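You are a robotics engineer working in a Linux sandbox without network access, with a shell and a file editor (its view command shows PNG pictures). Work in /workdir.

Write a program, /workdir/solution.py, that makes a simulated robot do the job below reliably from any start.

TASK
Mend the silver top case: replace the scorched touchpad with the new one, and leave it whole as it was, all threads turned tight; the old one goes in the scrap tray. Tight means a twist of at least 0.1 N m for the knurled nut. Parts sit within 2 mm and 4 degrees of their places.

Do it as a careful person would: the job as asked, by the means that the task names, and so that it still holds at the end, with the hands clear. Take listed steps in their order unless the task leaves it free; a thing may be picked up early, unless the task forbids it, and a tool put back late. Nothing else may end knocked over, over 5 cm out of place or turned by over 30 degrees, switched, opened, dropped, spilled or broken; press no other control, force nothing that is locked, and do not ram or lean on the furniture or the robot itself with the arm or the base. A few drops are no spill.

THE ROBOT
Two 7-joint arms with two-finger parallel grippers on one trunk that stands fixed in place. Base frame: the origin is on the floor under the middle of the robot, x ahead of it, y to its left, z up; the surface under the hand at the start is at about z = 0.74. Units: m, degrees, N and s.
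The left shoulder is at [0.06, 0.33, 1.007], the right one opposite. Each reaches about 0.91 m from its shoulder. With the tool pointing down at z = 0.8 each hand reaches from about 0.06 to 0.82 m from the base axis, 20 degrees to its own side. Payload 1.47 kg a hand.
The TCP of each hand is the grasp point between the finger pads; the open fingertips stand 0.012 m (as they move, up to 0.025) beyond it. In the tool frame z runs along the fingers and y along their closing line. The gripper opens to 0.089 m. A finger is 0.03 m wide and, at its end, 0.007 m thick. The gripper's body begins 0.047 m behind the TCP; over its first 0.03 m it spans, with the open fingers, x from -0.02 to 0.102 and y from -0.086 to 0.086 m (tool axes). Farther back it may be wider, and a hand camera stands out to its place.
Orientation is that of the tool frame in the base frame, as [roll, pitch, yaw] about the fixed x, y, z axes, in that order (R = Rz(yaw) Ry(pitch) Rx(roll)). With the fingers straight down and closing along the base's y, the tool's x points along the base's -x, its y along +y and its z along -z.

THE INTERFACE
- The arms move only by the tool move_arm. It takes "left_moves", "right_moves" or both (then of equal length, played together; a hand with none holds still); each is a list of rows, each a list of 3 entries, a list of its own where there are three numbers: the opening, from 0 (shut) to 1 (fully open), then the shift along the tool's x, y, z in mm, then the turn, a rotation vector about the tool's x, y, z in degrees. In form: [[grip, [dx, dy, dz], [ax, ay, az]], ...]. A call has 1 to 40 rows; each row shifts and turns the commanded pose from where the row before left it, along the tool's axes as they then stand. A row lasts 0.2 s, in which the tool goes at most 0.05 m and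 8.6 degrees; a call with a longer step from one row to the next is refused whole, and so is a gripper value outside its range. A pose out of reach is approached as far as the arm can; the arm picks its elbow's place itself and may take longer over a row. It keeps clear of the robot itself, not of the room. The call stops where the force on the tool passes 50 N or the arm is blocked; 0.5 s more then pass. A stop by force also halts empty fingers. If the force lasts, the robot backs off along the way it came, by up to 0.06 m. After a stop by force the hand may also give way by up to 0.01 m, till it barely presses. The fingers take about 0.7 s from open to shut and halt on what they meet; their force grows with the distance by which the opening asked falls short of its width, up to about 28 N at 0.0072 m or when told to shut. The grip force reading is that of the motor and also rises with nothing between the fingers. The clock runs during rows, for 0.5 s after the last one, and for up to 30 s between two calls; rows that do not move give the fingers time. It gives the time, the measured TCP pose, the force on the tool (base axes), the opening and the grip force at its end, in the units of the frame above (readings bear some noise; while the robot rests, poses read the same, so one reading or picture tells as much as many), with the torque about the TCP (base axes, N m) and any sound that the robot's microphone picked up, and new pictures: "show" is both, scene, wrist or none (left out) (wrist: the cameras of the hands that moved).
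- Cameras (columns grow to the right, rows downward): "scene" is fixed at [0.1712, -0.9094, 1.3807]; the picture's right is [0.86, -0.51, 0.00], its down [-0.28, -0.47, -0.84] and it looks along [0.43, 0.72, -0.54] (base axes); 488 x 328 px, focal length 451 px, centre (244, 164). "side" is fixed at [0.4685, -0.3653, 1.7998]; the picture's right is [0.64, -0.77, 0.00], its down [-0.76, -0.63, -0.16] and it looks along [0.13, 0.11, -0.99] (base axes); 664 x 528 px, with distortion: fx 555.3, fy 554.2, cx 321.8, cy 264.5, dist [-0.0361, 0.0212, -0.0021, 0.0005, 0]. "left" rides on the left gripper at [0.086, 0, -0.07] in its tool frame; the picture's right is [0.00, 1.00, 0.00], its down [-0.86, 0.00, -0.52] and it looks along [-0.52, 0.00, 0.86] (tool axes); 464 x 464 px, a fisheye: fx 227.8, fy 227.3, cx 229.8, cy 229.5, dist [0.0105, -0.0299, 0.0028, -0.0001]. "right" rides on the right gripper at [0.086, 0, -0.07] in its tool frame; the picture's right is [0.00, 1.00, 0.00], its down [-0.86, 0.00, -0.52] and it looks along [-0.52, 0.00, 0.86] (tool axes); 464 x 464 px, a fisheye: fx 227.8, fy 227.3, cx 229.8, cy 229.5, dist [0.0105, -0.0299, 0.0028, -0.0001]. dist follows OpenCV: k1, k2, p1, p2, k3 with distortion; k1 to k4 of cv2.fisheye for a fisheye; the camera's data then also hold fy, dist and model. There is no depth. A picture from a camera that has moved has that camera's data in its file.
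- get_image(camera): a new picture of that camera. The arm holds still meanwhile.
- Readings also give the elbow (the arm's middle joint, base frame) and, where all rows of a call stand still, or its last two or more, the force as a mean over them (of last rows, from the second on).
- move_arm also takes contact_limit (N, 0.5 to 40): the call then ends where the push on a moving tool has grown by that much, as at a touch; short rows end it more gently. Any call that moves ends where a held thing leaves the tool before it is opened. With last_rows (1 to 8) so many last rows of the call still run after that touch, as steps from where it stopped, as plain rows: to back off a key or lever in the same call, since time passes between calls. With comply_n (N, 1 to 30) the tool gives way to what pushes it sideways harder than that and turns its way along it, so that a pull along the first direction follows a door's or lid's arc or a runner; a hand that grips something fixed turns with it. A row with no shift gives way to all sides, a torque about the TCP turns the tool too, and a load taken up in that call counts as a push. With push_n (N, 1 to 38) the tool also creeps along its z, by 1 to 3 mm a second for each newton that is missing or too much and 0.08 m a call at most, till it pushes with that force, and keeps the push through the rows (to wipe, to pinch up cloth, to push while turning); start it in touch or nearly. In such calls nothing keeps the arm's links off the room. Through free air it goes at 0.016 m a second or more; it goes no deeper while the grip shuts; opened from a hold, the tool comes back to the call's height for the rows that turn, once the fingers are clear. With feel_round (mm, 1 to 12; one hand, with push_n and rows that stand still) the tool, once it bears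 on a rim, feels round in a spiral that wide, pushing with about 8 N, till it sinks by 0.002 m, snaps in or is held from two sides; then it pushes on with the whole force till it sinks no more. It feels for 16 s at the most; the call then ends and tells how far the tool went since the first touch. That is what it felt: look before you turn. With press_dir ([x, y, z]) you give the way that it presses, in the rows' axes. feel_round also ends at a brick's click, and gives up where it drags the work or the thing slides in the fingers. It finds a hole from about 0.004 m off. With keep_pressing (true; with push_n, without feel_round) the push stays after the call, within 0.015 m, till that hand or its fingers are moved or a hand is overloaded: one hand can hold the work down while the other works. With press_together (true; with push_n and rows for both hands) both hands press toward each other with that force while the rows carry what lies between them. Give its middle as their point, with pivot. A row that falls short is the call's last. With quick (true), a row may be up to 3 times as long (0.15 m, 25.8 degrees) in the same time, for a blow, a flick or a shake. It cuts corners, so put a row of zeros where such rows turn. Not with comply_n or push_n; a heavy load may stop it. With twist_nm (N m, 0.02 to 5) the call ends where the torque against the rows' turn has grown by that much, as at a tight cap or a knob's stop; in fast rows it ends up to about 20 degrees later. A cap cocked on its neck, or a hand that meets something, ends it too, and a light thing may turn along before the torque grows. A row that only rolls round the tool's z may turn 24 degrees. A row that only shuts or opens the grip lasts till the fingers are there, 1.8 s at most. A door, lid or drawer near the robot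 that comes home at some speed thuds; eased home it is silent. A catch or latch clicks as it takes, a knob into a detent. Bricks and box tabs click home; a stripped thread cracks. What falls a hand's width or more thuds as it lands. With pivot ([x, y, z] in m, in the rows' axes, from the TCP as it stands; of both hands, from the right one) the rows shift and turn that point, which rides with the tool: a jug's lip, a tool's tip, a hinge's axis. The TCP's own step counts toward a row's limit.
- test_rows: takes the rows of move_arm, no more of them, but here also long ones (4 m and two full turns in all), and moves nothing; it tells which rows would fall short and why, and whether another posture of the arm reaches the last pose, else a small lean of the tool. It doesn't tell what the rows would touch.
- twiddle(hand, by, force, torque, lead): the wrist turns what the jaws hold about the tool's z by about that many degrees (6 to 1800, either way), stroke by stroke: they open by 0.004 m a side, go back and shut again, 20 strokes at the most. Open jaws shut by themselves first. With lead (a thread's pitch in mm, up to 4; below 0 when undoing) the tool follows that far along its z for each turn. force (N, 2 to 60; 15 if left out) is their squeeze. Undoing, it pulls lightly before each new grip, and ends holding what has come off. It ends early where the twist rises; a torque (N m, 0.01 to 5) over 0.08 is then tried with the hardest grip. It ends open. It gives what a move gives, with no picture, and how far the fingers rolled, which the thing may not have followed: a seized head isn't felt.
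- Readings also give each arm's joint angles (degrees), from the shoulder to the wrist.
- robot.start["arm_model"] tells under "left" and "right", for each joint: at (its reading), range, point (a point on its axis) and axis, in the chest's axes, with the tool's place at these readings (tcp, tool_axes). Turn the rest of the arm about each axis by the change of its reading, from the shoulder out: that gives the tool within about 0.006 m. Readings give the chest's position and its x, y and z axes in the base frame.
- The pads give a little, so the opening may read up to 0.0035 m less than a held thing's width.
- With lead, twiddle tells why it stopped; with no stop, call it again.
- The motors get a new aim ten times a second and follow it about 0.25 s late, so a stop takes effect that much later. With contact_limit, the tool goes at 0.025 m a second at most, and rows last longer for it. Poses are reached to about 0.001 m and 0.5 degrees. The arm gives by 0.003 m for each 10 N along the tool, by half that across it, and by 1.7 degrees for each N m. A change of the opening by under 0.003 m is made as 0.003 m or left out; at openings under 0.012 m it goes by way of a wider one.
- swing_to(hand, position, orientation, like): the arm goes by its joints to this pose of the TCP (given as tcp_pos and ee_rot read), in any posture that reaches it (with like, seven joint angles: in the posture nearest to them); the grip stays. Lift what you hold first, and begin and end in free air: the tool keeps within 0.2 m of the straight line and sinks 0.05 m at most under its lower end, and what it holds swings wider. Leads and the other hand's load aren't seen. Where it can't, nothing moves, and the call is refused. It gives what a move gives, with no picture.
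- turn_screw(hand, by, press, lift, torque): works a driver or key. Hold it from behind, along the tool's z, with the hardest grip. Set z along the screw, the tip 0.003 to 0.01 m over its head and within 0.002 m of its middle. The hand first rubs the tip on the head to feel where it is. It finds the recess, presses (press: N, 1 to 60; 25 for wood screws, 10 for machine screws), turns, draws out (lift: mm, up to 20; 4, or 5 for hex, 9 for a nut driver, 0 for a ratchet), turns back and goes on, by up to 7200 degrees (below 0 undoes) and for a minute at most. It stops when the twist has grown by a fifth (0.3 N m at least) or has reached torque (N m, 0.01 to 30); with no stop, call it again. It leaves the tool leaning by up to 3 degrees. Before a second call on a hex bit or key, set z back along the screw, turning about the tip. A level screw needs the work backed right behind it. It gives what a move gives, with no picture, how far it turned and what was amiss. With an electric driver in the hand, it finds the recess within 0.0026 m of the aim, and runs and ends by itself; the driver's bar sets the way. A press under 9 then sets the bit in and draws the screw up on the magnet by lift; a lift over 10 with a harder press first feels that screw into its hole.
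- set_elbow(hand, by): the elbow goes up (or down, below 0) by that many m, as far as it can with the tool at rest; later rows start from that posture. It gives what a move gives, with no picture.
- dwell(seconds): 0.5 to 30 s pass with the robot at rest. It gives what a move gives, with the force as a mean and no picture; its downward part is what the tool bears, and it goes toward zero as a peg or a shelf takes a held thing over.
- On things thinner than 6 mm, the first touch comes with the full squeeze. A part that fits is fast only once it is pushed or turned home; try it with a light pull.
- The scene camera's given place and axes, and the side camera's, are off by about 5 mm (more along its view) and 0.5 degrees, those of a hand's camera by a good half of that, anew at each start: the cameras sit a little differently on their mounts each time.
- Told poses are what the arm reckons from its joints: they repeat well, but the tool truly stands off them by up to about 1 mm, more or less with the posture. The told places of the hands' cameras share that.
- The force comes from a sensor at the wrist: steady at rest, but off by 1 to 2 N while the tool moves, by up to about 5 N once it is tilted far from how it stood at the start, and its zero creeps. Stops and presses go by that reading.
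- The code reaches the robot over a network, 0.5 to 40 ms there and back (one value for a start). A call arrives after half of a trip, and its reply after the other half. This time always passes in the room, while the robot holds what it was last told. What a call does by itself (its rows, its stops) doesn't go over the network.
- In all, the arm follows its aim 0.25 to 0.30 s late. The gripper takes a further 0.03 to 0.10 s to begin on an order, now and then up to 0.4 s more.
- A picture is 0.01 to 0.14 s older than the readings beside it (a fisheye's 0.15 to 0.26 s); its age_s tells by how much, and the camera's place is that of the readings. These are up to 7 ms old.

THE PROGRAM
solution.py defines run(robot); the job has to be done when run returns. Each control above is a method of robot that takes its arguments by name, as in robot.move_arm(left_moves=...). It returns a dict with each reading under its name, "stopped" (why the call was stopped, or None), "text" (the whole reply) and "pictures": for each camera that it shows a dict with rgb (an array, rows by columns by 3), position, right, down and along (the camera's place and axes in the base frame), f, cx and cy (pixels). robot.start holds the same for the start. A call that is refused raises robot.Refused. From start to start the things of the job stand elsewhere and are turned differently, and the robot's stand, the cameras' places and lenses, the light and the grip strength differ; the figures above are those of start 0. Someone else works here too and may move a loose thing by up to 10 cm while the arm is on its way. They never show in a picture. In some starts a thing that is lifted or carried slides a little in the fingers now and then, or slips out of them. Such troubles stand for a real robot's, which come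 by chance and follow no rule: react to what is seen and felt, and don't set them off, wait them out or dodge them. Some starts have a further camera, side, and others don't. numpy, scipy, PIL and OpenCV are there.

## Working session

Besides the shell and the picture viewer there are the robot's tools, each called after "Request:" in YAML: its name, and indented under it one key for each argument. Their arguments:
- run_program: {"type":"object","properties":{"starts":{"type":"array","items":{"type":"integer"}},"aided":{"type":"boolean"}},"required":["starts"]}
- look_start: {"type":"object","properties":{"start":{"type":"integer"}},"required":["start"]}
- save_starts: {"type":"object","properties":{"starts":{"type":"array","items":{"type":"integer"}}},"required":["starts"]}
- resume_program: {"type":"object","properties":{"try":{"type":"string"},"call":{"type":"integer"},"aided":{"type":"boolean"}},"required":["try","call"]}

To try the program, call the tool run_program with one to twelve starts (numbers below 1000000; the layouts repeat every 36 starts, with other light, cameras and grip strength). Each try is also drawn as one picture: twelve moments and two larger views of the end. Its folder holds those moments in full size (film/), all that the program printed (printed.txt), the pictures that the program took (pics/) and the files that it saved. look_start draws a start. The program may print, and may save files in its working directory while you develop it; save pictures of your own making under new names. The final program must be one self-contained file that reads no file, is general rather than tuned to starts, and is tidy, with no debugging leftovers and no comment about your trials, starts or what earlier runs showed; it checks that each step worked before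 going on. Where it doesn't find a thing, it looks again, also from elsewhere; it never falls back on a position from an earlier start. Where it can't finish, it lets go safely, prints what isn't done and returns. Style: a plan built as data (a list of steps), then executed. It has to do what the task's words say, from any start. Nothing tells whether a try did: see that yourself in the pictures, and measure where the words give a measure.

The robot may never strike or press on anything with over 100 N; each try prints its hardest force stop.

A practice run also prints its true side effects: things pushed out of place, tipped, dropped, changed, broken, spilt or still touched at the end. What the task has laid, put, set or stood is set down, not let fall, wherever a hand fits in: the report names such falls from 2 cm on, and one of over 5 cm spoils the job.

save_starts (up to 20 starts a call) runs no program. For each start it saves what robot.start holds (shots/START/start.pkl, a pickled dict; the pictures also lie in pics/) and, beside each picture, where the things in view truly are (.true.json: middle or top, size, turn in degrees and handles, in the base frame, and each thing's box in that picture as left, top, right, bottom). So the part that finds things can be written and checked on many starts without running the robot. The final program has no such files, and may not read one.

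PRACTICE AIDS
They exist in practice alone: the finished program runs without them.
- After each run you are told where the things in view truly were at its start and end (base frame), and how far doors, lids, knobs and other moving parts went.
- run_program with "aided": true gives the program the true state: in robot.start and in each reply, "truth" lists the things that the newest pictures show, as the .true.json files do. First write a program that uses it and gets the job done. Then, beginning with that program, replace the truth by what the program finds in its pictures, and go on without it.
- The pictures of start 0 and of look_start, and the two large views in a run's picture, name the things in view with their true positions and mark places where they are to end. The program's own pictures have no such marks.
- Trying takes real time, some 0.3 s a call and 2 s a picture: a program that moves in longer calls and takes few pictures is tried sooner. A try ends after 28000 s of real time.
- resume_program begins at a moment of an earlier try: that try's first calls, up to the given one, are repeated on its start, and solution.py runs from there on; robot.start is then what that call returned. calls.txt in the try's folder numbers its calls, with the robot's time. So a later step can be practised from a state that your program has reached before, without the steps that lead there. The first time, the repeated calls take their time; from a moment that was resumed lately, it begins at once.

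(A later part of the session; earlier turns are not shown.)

View /tmp/m0.png

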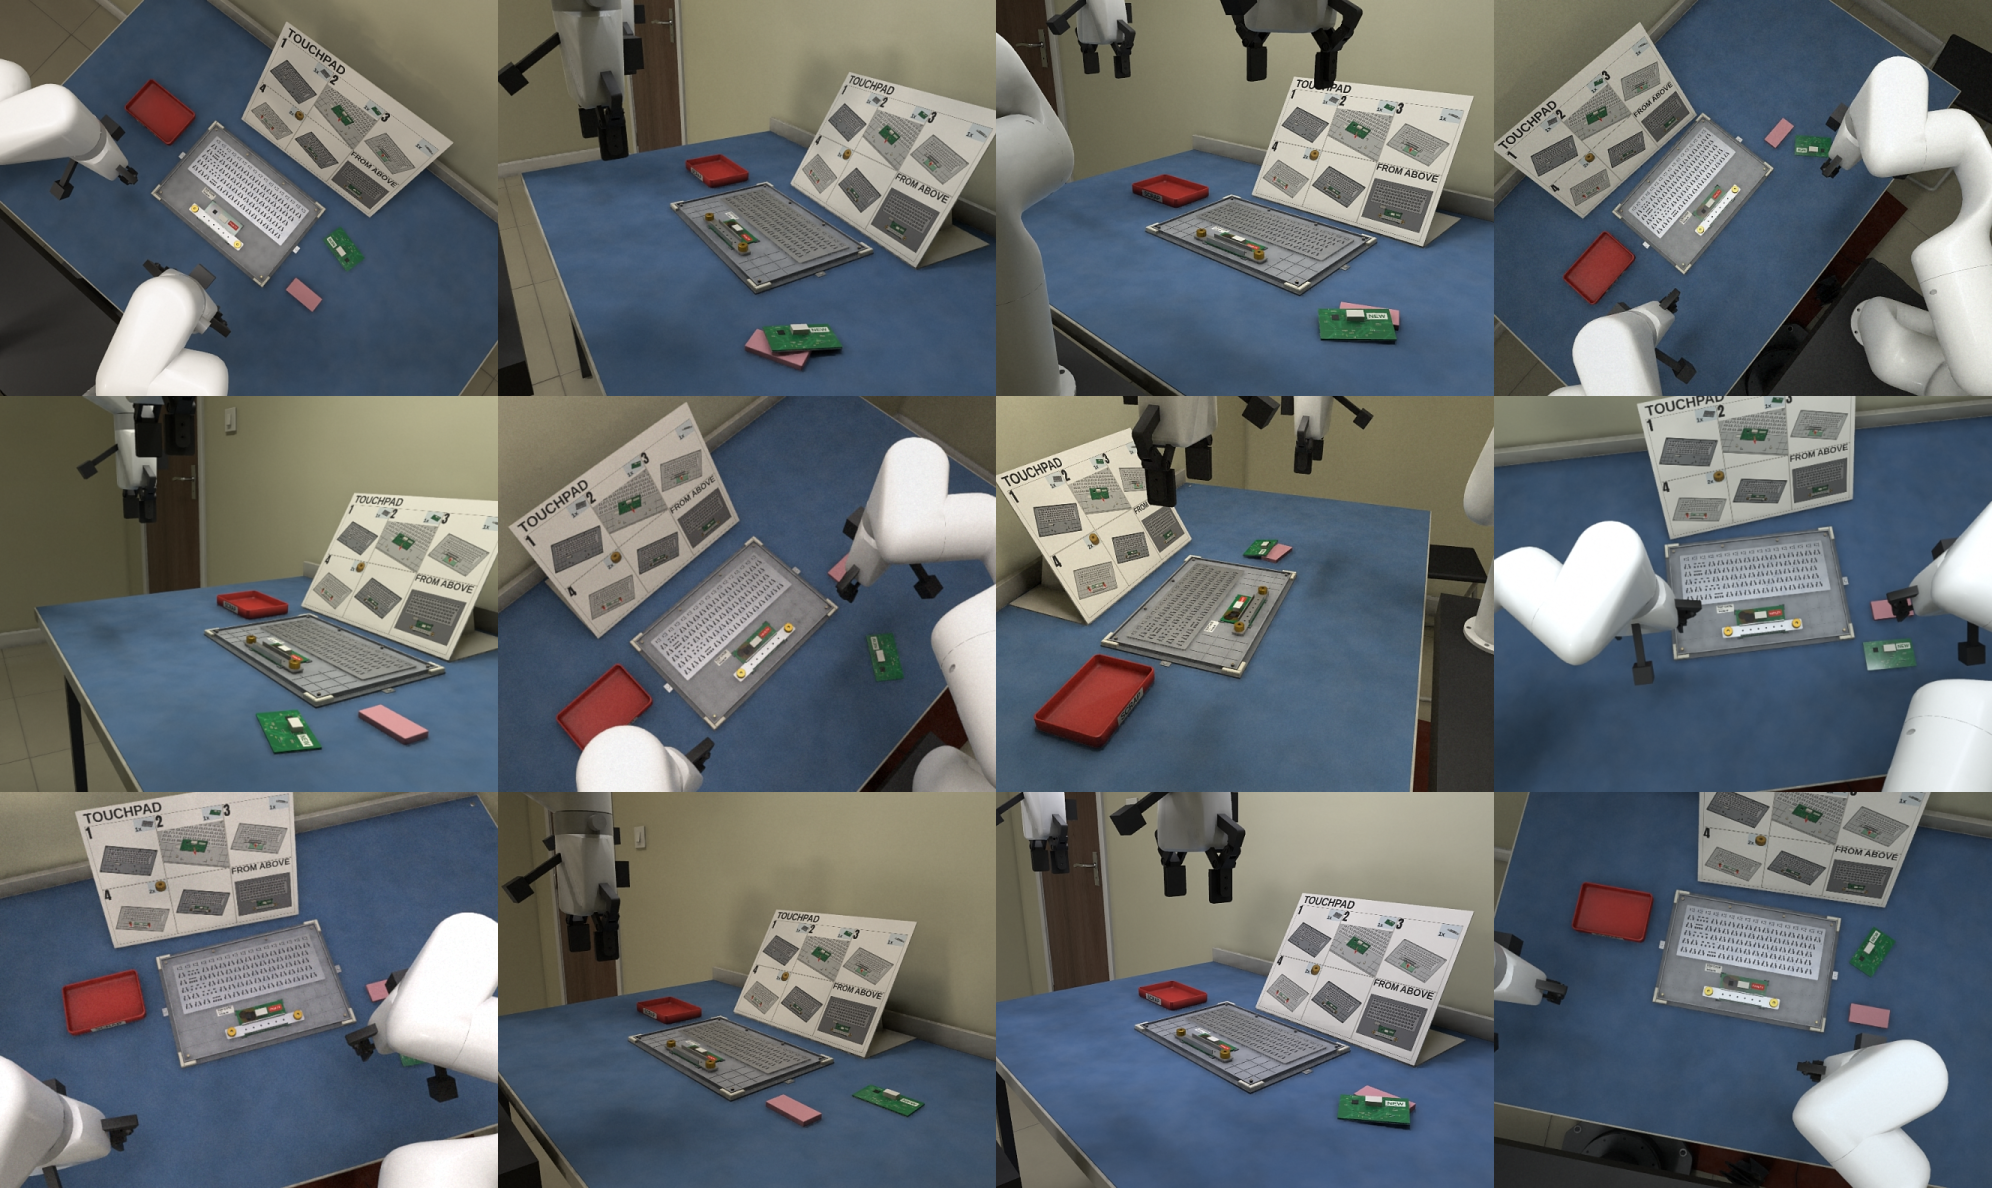

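```bash
cd /workdir; python3 -c "
import pickle,json
for s in range(36):
    d=pickle.load(open(f'shots/{s}/start.pkl','rb'))
    T={}
    for c in d['pictures']:
        for t in json.load(open(f'shots/{s}/pics/000_{c}.true.json'))['things']:
            if 'centre' in t: T[t['name']]=t
    g=lambda n:(T[n]['centre'],T[n]['yaw'],T[n]['tilt']) if n in T else None
    print(s,len(d['pictures']),'br',g('touchpad bracket'),'new',g('new touchpad'),'foam',g('pink foam rest'),'tray',g('scrap tray'), set(T)-{'touchpad bracket','new touchpad','pink foam rest','scrap tray','knurled nut','scorched touchpad','silver top case'} or '')
"
python3 -c "
import cv2,numpy as np
im=cv2.imread('shots/5/pics/000_side.png')
cv2.imwrite('/tmp/a.png',cv2.resize(im[0:330,0:340],None,fx=3.5,fy=3.5,interpolation=cv2.INTER_CUBIC))
"
```

```text
0 4 br ([0.504, -0.25, 0.756], -90.0, 0) new ([0.668, -0.532, 0.746], 76.0, 0) foam ([0.515, -0.525, 0.745], -90.0, 0) tray ([0.64, 0.06, 0.752], -90.0, 0) 
1 4 br ([0.554, -0.3, 0.756], -90.0, 0) new ([0.51, -0.613, 0.754], -20.0, 9) foam ([0.472, -0.612, 0.745], -57.0, 0) tray ([0.69, 0.01, 0.752], -90.0, 0) 
2 4 br ([0.504, -0.25, 0.756], -90.0, 0) new ([0.438, -0.545, 0.753], -53.0, 11) foam ([0.475, -0.545, 0.745], -65.0, 0) tray ([0.64, 0.06, 0.752], -90.0, 0) 
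3 4 br ([0.554, -0.3, 0.756], -90.0, 0) new ([0.469, -0.606, 0.746], 35.0, 0) foam ([0.565, -0.575, 0.745], -90.0, 0) tray ([0.69, 0.01, 0.752], -90.0, 0) 
4 4 br ([0.604, -0.3, 0.756], -90.0, 0) new ([0.491, -0.52, 0.746], -108.0, 0) foam ([0.615, -0.575, 0.745], -90.0, 0) tray ([0.74, 0.01, 0.752], -90.0, 0) 
5 4 br ([0.504, -0.35, 0.756], -90.0, 0) new ([0.323, -0.52, 0.746], -39.0, 0) foam ([0.515, -0.625, 0.745], -90.0, 0) tray ([0.64, -0.04, 0.752], -90.0, 0) 
6 4 br ([0.504, -0.25, 0.756], -90.0, 0) new ([0.576, -0.536, 0.752], 90.0, 9) foam ([0.532, -0.524, 0.745], -102.0, 0) tray ([0.64, 0.06, 0.752], -90.0, 0) 
7 4 br ([0.504, -0.25, 0.756], -90.0, 0) new ([0.421, -0.5, 0.746], -92.0, 0) foam ([0.515, -0.525, 0.745], -90.0, 0) tray ([0.64, 0.06, 0.752], -90.0, 0) 
8 4 br ([0.604, -0.35, 0.756], -90.0, 0) new ([0.495, -0.626, 0.746], -5.0, 0) foam ([0.615, -0.625, 0.745], -90.0, 0) tray None 
9 4 br ([0.504, -0.3, 0.756], -90.0, 0) new ([0.664, -0.645, 0.746], -85.0, 0) foam ([0.515, -0.575, 0.745], -90.0, 0) tray ([0.64, 0.01, 0.752], -90.0, 0) 
10 4 br ([0.554, -0.3, 0.756], -90.0, 0) new ([0.608, -0.649, 0.753], -56.0, 8) foam ([0.646, -0.642, 0.745], -85.0, 0) tray None 
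11 4 br ([0.554, -0.3, 0.756], -90.0, 0) new ([0.707, -0.564, 0.746], -25.0, 0) foam ([0.565, -0.575, 0.745], -90.0, 0) tray ([0.69, 0.01, 0.752], -90.0, 0) 
12 4 br ([0.504, -0.25, 0.756], -90.0, 0) new ([0.514, -0.477, 0.753], 174.0, 15) foam ([0.48, -0.526, 0.745], -94.0, 0) tray ([0.64, 0.06, 0.752], -90.0, 0) 
13 4 br ([0.554, -0.3, 0.756], -90.0, 0) new ([0.433, -0.517, 0.751], -74.0, 5) foam ([0.485, -0.571, 0.745], -120.0, 0) tray ([0.69, 0.01, 0.752], -90.0, 0) 
14 4 br ([0.504, -0.35, 0.756], -90.0, 0) new ([0.475, -0.651, 0.751], 32.0, 6) foam ([0.391, -0.627, 0.745], -67.0, 0) tray ([0.64, -0.04, 0.752], -90.0, 0) 
15 4 br ([0.604, -0.3, 0.756], -90.0, 0) new ([0.43, -0.476, 0.746], -44.0, 0) foam ([0.615, -0.575, 0.745], -90.0, 0) tray None 
16 4 br ([0.604, -0.35, 0.756], -90.0, 0) new ([0.471, -0.467, 0.746], 37.0, 0) foam None tray None 
17 4 br ([0.504, -0.3, 0.756], -90.0, 0) new ([0.629, -0.693, 0.746], -178.0, 0) foam ([0.515, -0.575, 0.745], -90.0, 0) tray ([0.64, 0.01, 0.752], -90.0, 0) 
18 4 br ([0.554, -0.3, 0.756], -90.0, 0) new ([0.614, -0.662, 0.751], -139.0, 6) foam ([0.636, -0.583, 0.745], -55.0, 0) tray ([0.69, 0.01, 0.752], -90.0, 0) 
19 4 br ([0.554, -0.3, 0.756], -90.0, 0) new ([0.646, -0.567, 0.746], -109.0, 0) foam ([0.565, -0.575, 0.745], -90.0, 0) tray ([0.69, 0.01, 0.752], -90.0, 0) 
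20 4 br ([0.554, -0.3, 0.756], -90.0, 0) new ([0.451, -0.601, 0.746], 8.0, 0) foam ([0.565, -0.575, 0.745], -90.0, 0) tray ([0.69, 0.01, 0.752], -90.0, 0) 
21 4 br ([0.504, -0.25, 0.756], -90.0, 0) new ([0.629, -0.528, 0.746], -163.0, 0) foam ([0.515, -0.525, 0.745], -90.0, 0) tray ([0.64, 0.06, 0.752], -90.0, 0) {'touchpad leaflet'}
22 4 br ([0.504, -0.4, 0.756], -90.0, 0) new ([0.631, -0.695, 0.746], 118.0, 0) foam ([0.515, -0.675, 0.745], -90.0, 0) tray ([0.64, -0.09, 0.752], -90.0, 0) 
23 4 br ([0.504, -0.35, 0.756], -90.0, 0) new ([0.391, -0.57, 0.754], 42.0, 8) foam ([0.427, -0.554, 0.745], -80.0, 0) tray ([0.64, -0.04, 0.752], -90.0, 0) 
24 4 br ([0.504, -0.3, 0.756], -90.0, 0) new ([0.5, -0.623, 0.752], 136.0, 6) foam ([0.559, -0.605, 0.745], -88.0, 0) tray ([0.64, 0.01, 0.752], -90.0, 0) 
25 4 br ([0.504, -0.35, 0.756], -90.0, 0) new ([0.636, -0.662, 0.746], 54.0, 0) foam ([0.515, -0.625, 0.745], -90.0, 0) tray ([0.64, -0.04, 0.752], -90.0, 0) 
26 4 br ([0.554, -0.3, 0.756], -90.0, 0) new ([0.427, -0.629, 0.751], -137.0, 7) foam ([0.513, -0.595, 0.745], -117.0, 0) tray ([0.69, 0.01, 0.752], -90.0, 0) 
27 4 br ([0.504, -0.35, 0.756], -90.0, 0) new ([0.6, -0.618, 0.756], -146.0, 0) foam ([0.579, -0.634, 0.745], -96.0, 0) tray ([0.64, -0.04, 0.752], -90.0, 0) 
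28 4 br ([0.504, -0.25, 0.756], -90.0, 0) new ([0.635, -0.502, 0.746], 160.0, 0) foam ([0.515, -0.525, 0.745], -90.0, 0) tray ([0.64, 0.06, 0.752], -90.0, 0) 
29 4 br ([0.554, -0.3, 0.756], -90.0, 0) new ([0.479, -0.571, 0.752], -121.0, 6) foam ([0.48, -0.498, 0.745], -87.0, 0) tray None 
30 4 br ([0.504, -0.4, 0.756], -90.0, 0) new ([0.389, -0.616, 0.746], -15.0, 0) foam ([0.515, -0.675, 0.745], -90.0, 0) tray ([0.64, -0.09, 0.752], -90.0, 0) 
31 4 br ([0.554, -0.3, 0.756], -90.0, 0) new ([0.509, -0.568, 0.754], 157.0, 10) foam ([0.527, -0.617, 0.745], -103.0, 0) tray ([0.69, 0.01, 0.752], -90.0, 0) 
32 4 br ([0.554, -0.3, 0.756], -90.0, 0) new ([0.67, -0.62, 0.746], -90.0, 0) foam ([0.565, -0.575, 0.745], -90.0, 0) tray ([0.69, 0.01, 0.752], -90.0, 0) 
33 4 br ([0.554, -0.3, 0.756], -90.0, 0) new ([0.745, -0.593, 0.753], -179.0, 7) foam None tray ([0.69, 0.01, 0.752], -90.0, 0) 
34 4 br ([0.504, -0.4, 0.756], -90.0, 0) new ([0.55, -0.698, 0.751], 164.0, 5) foam None tray ([0.64, -0.09, 0.752], -90.0, 0) 
35 4 br ([0.504, -0.25, 0.756], -90.0, 0) new ([0.629, -0.584, 0.746], 92.0, 0) foam ([0.515, -0.525, 0.745], -90.0, 0) tray ([0.64, 0.06, 0.752], -90.0, 0) 
```

View /tmp/a.png

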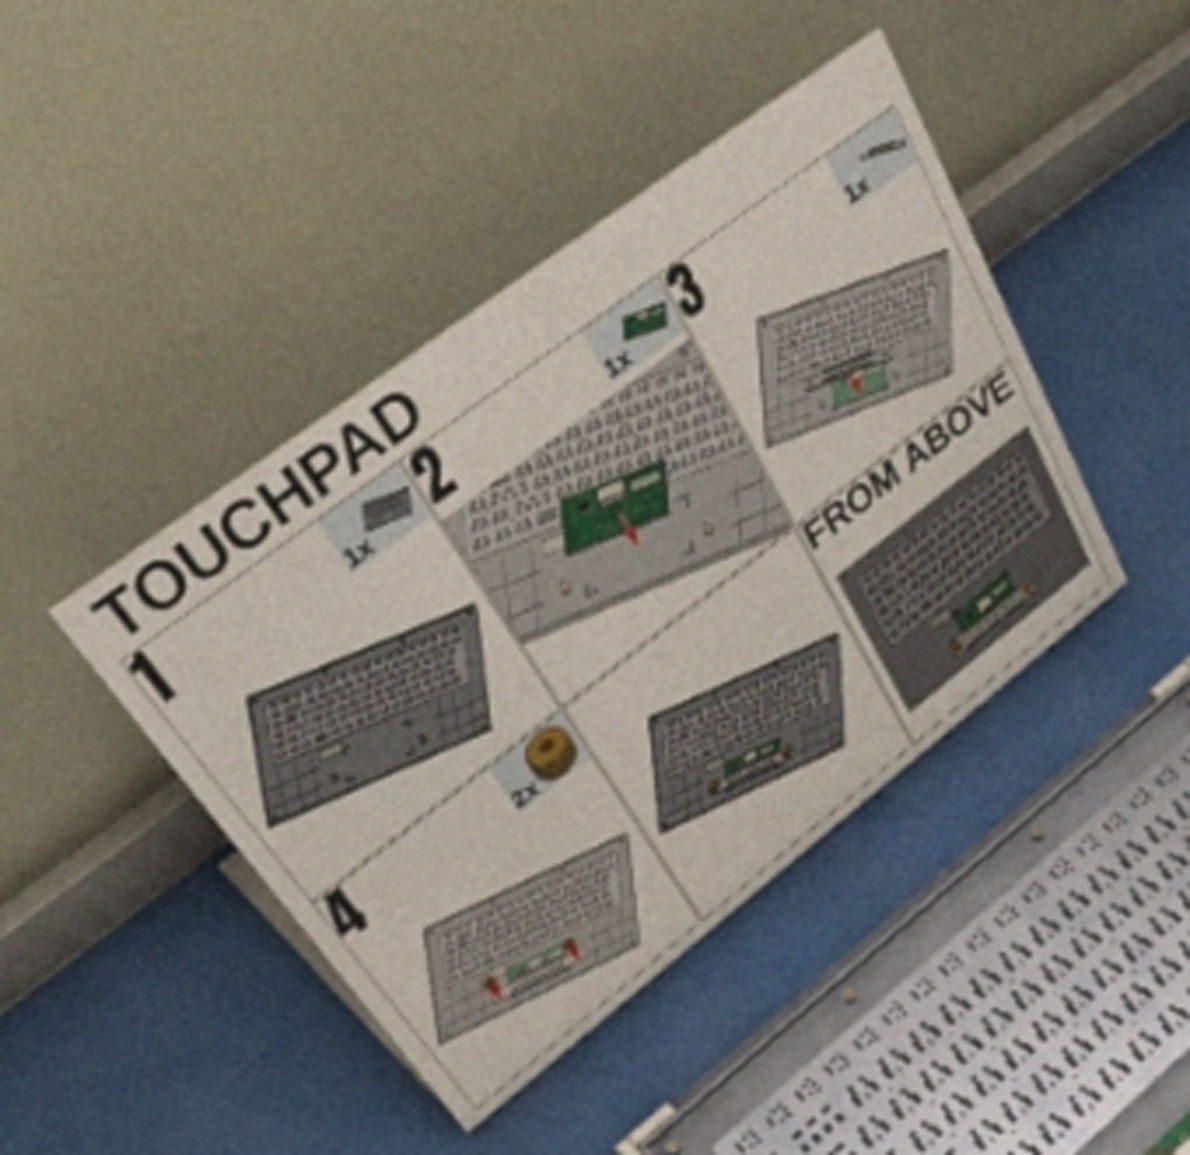

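```bash
mkdir -p /workdir/dev; cd /workdir; cat > dev/lib.py <<'EOF'
import math
import numpy as np
import cv2
from scipy.spatial.transform import Rotation as Rot
np.set_printoptions(precision=4, suppress=True)

def down(yaw=0.0, lean=0.0):
    """tool down; yaw 0: closing along y, camera on the robot's side"""
    return Rot.from_euler('z', yaw, degrees=True).as_matrix() @ np.diag([-1.0, 1.0, -1.0]) @ Rot.from_euler('y', lean, degrees=True).as_matrix()

class Arm:
    def __init__(s, robot, hand):
        s.r = robot; s.h = hand; s.last = robot.start
        s.grip = min(1.0, s.width/0.0888)
    @property
    def p(s): return np.array(s.last[s.h+'_tcp_pos'])
    @property
    def R(s): return Rot.from_euler('xyz', s.last[s.h+'_ee_rot'], degrees=True).as_matrix()
    @property
    def width(s): return s.last[s.h+'_width']
    @property
    def F(s): return np.array(s.last[s.h+'_ft_force'])
    def rows(s, p, R, step=0.04, turn=8.0, p0=None, R0=None):
        p0 = s.p if p0 is None else p0; R0 = s.R if R0 is None else R0
        rv = Rot.from_matrix(R0.T @ R).as_rotvec()
        d = np.array(p) - p0
        n = max(1, math.ceil(np.linalg.norm(d)/step), math.ceil(np.degrees(np.linalg.norm(rv))/turn))
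        out = []
        for i in range(n):
            Ri = R0 @ Rot.from_rotvec(rv*i/n).as_matrix()
            out.append([s.grip, (Ri.T @ d/n*1000).tolist(), np.degrees(rv/n).tolist()])
        return out
    def call(s, rows, **k):
        for i in range(0, len(rows), 40):
            s.last = s.r.move_arm(**{s.h+'_moves': rows[i:i+40]}, **k)
            if s.last['stopped']: break
        return s.last
    def go(s, p, R=None, step=0.04, **k):
        return s.call(s.rows(p, s.R if R is None else R, step), **k)
    def jaws(s, w, extra=0, **k):
        s.grip = float(np.clip(w/0.0888, 0, 1))
        return s.call([[s.grip, [0,0,0], [0,0,0]]]*(1+extra), **k)
    def pic(s):
        r = s.r.get_image(camera=s.h)
        return r['pictures'][s.h]
    def say(s, tag=''):
        l = s.last; h = s.h
        print(tag, 't', l['time'], 'p', s.p, 'rot', l[h+'_ee_rot'], 'F', s.F, 'T', l[h+'_ft_torque'], 'w', s.width, 'gf', l[h+'_gripper_force'], 'stop', l['stopped'])

def truth(r, name):
    return [t for t in r['truth'] if t['name'] == name and 'centre' in t]
EOF
cat > solution.py <<'EOF'
import sys; sys.path.insert(0,'/workdir/dev')
from lib import *
def run(robot):
    print(robot.start['truth'])
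    A = Arm(robot,'right')
    br = np.array(truth(robot.start,'touchpad bracket')[0]['centre'])
    nw = np.array(truth(robot.start,'new touchpad')[0]['centre'])
    L = Arm(robot,'left')
    L.go([0.35,0.25,1.05]); L.say()
    print(L.last['text'])
    for p,R in [(br+[0.0,0,0.12],down()), (br+[0.03,0,0.04],down()), (br+[0.06,0,0.03],down()),(br+[0.03,-0.07,0.03],down()),(br+[0.03,0.07,0.03],down()),(br+[0.0,0.07,0.04],down(0,-25)),
                (br+[0.0,-0.04,0.035],down(90)),(br+[0.0,0.04,0.035],down(-90)),(nw+[0,0,0.1],down()),(nw+[0.03,0,0.04],down()),(nw+[0.0,0,0.04],down(90))]:
        A.go(p,R); A.say(str(p)); A.pic()
    print(A.last['text'])
EOF
```

```text
(no output)
```

Request:
run_program:
  starts: [0]
  aided: true

```text
start 0: the program ran to its end; ended at 23 s after 23 calls; force stops 0; side effects: none; picture: runs/003_start0/film.png
truly, at the start (base frame, m): new touchpad middle [0.668, -0.532, 0.746], turned 76.0 degrees; touchpad bracket middle [0.504, -0.25, 0.756], turned -90.0 degrees; knurled nut middle [0.504, -0.18, 0.758], turned -90.0 degrees; knurled nut middle [0.504, -0.32, 0.758], turned -90.0 degrees; scorched touchpad middle [0.52, -0.25, 0.753], turned -90.0 degrees; scrap tray top [0.64, 0.06, 0.744], turned -90.0 degrees; scrap tray middle [0.64, 0.06, 0.752], turned -90.0 degrees; silver top case middle [0.59, -0.25, 0.752], turned -90.0 degrees; pink foam rest middle [0.515, -0.525, 0.745], turned -90.0 degrees
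truly, at the end (base frame, m): new touchpad middle [0.668, -0.532, 0.746], turned 76.0 degrees; touchpad bracket middle [0.504, -0.25, 0.756], turned -90.0 degrees; knurled nut middle [0.504, -0.18, 0.758], turned -90.0 degrees; knurled nut middle [0.504, -0.32, 0.758], turned -90.0 degrees; scorched touchpad middle [0.52, -0.25, 0.753], turned -90.0 degrees; scrap tray top [0.64, 0.06, 0.744], turned -90.0 degrees; pink foam rest middle [0.515, -0.525, 0.745], turned -90.0 degrees; touchpad leaflet middle [0.865, -0.322, 0.873], turned -89.0 degrees; silver top case middle [0.59, -0.25, 0.752], turned -90.0 degrees
ot [-179.9, -0.2, -179.9] F [ 0.2 -0.2 -0.2] T [0.02, 0.0, 0.0] w 0.0888 gf 0.1 stop None
[ 0.534 -0.25   0.796] t 6.2 p [ 0.5345 -0.2497  0.7958] rot [179.9, -0.1, -179.9] F [-0.1  0.2  0.4] T [-0.02, -0.03, 0.01] w 0.0888 gf 0.0 stop None
[ 0.564 -0.25   0.786] t 7.0 p [ 0.5643 -0.2505  0.7864] rot [-179.9, 0.2, 179.9] F [-0.2  0.2  0.5] T [-0.01, -0.04, 0.0] w 0.0888 gf 0.0 stop None
[ 0.534 -0.32   0.786] t 8.1 p [ 0.5334 -0.3208  0.7854] rot [179.9, 0.1, -180.0] F [-0.2 -0.2  0.1] T [0.02, -0.03, 0.0] w 0.0888 gf 0.1 stop None
[ 0.534 -0.18   0.786] t 9.4 p [ 0.5347 -0.1801  0.7865] rot [-179.9, 0.0, 179.9] F [0.3 0.  0.4] T [-0.01, 0.03, 0.01] w 0.0888 gf 0.0 stop None
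[ 0.504 -0.18   0.796] t 10.8 p [ 0.5034 -0.1797  0.7957] rot [179.7, 25.3, 179.7] F [ 0.2 -0.4  0.3] T [0.06, 0.05, 0.02] w 0.0888 gf 0.0 stop None
[ 0.504 -0.29   0.791] t 13.1 p [ 0.5049 -0.2473  0.7934] rot [-175.2, 9.4, -124.3] F [-0.1 -0.1  0.3] T [0.01, 0.0, 0.0] w 0.0888 gf 0.1 stop None
[ 0.504 -0.21   0.791] t 17.6 p [ 0.5038 -0.2093  0.791 ] rot [179.9, 0.2, 90.2] F [0.1 0.1 0.2] T [-0.02, 0.0, 0.0] w 0.0888 gf 0.0 stop None
[ 0.668 -0.532  0.846] t 20.6 p [ 0.6674 -0.5326  0.8454] rot [179.7, 0.2, -179.8] F [0.4 0.1 0.4] T [-0.04, 0.04, 0.0] w 0.0888 gf 0.1 stop None
[ 0.698 -0.532  0.786] t 21.7 p [ 0.698  -0.5327  0.7853] rot [-179.8, -0.1, 179.6] F [ 0.  -0.1  0.2] T [0.01, -0.01, 0.01] w 0.0888 gf 0.2 stop None
[ 0.668 -0.532  0.786] t 22.7 p [ 0.6947 -0.5339  0.7857] rot [-180.0, -0.1, -173.2] F [ 0.  -0.3  0.1] T [0.03, 0.0, 0.01] w 0.0888 gf 0.1 stop None
time: 22.7
left_tcp_pos: [0.3503, 0.2488, 1.0503]
left_ee_rot: [-180.0, 0.0, 180.0]
left_ft_force: [-0.1, 0.1, 0.3]
left_ft_torque: [-0.02, -0.01, -0.01]
left_width: 0.0888
left_gripper_force: 0.0
left_joint angles: [25.0, -35.4, -7.0, 134.5, -4.1, 80.7, -160.1]
left_elbow: [-0.0519, 0.3891, 1.2759]
right_tcp_pos: [0.6947, -0.5339, 0.7857]
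right_ee_rot: [-180.0, -0.1, -173.2]
right_ft_force: [0.0, -0.3, 0.1]
right_ft_torque: [0.03, 0.0, 0.01]
right_width: 0.0888
right_gripper_force: 0.1
right_joint angles: [124.6, -86.9, -90.2, 66.8, -87.1, 91.0, -175.4]
right_elbow: [0.2691, -0.541, 1.0231]
right hand out of reach, approached as far as the arm can: row 2 (row 2: joint 7 at its end (1 is at the shoulder); short by 0.002 m and 8.0 degrees)
right joints allow a turn about the tool's z of: [350.0, 0.0]
chest position: [-0.0001, -0.0, 1.0069]
chest axes: [[1.0, -0.0001, 0.0001], [0.0001, 1.0, 0.0], [-0.0001, 0.0, 1.0]]
```

```bash
cd /workdir; ls runs/003_start0 runs/003_start0/pics; cat runs/003_start0/calls.txt | head -30; sed -n 2,25p runs/003_start0/printed.txt; cat > dev/mont.py <<'EOF'
import sys,cv2,numpy as np
# usage: mont.py out scale cols crop(x0,y0,x1,y1|-) files...
out,sc,cols,crop=sys.argv[1],float(sys.argv[2]),int(sys.argv[3]),sys.argv[4]
ims=[]
for f in sys.argv[5:]:
    im=cv2.imread(f)
    if crop!='-':
        x0,y0,x1,y1=map(int,crop.split(',')); im=im[y0:y1,x0:x1]
    im=cv2.resize(im,None,fx=sc,fy=sc,interpolation=cv2.INTER_CUBIC if sc>1 else cv2.INTER_AREA)
    cv2.putText(im,'/'.join(f.split('/')[1::2])[-34:],(4,14),0,0.45,(0,255,255),1)
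    ims.append(im)
H=max(i.shape[0] for i in ims);W=max(i.shape[1] for i in ims)
ims=[cv2.copyMakeBorder(i,0,H-i.shape[0],0,W-i.shape[1],0) for i in ims]
while len(ims)%cols: ims.append(np.zeros_like(ims[0]))
cv2.imwrite(out,np.vstack([np.hstack(ims[i:i+cols]) for i in range(0,len(ims),cols)]))
EOF
python3 dev/mont.py /tmp/a.png 2 2 - $(ls runs/003_start0/pics/*right.png | sed -n 2,5p); python3 dev/mont.py /tmp/b.png 2 2 - $(ls runs/003_start0/pics/*right.png | sed -n '7p;8p;9p;11p')
```

```text
runs/003_start0:
calls.txt
film
film.png
pics
printed.txt
solution.py

runs/003_start0/pics:
000_left.json
000_left.png
000_right.json
000_right.png
000_scene.json
000_scene.png
000_side.json
000_side.png
004_right.json
004_right.png
006_right.json
006_right.png
008_right.json
008_right.png
010_right.json
010_right.png
012_right.json
012_right.png
015_right.json
015_right.png
017_right.json
017_right.png
020_right.json
020_right.png
022_right.json
022_right.png
024_right.json
024_right.png
027_right.json
027_right.png
1 3.0 s move_arm
2 5.0 s move_arm
3 5.0 s get_image
4 6.2 s move_arm
5 6.2 s get_image
6 7.0 s move_arm
7 7.0 s get_image
8 8.1 s move_arm
9 8.1 s get_image
10 9.4 s move_arm
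11 9.4 s get_image
12 10.8 s move_arm
13 10.8 s get_image
14 13.1 s move_arm
15 13.1 s get_image
16 17.6 s move_arm
17 17.6 s get_image
18 20.6 s move_arm
19 20.6 s get_image
20 21.7 s move_arm
21 21.7 s get_image
22 22.7 s move_arm
23 22.7 s get_image
 t 3.0 p [0.3505 0.249  1.0502] rot [-180.0, 0.0, 180.0] F [ 0.1 -0.1  0.3] T [0.01, 0.01, 0.0] w 0.0888 gf 0.1 stop None
time: 3.0
left_tcp_pos: [0.3505, 0.249, 1.0502]
left_ee_rot: [-180.0, 0.0, 180.0]
left_ft_force: [0.1, -0.1, 0.3]
left_ft_torque: [0.01, 0.01, 0.0]
left_width: 0.0888
left_gripper_force: 0.1
left_joint angles: [24.9, -35.3, -6.9, 134.5, -4.1, 80.7, -160.1]
left_elbow: [-0.0522, 0.389, 1.2761]
right_tcp_pos: [0.3756, -0.3292, 1.0667]
right_ee_rot: [-180.0, 0.0, -179.9]
right_ft_force: [0.0, -0.1, 0.2]
right_ft_torque: [0.01, -0.01, 0.0]
right_width: 0.0888
right_gripper_force: 0.2
right_joint angles: [58.8, -45.8, -38.8, 128.0, -26.7, 90.6, -150.8]
right_elbow: [-0.0061, -0.5022, 1.2409]
left joints allow a turn about the tool's z of: [100.0, -360.0]
chest position: [-0.0, -0.0, 1.0069]
chest axes: [[1.0, 0.0, 0.0], [0.0, 1.0, 0.0], [0.0, 0.0, 1.0]]
[ 0.504 -0.25   0.876] t 5.0 p [ 0.5039 -0.2492  0.8768] rot [-179.9, -0.2, -179.9] F [ 0.2 -0.2 -0.2] T [0.02, 0.0, 0.0] w 0.0888 gf 0.1 stop None
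[ 0.534 -0.25   0.796] t 6.2 p [ 0.5345 -0.2497  0.7958] rot [179.9, -0.1, -179.9] F [-0.1  0.2  0.4] T [-0.02, -0.03, 0.01] w 0.0888 gf 0.0 stop None
[ 0.564 -0.25   0.786] t 7.0 p [ 0.5643 -0.2505  0.7864] rot [-179.9, 0.2, 179.9] F [-0.2  0.2  0.5] T [-0.01, -0.04, 0.0] w 0.0888 gf 0.0 stop None
```

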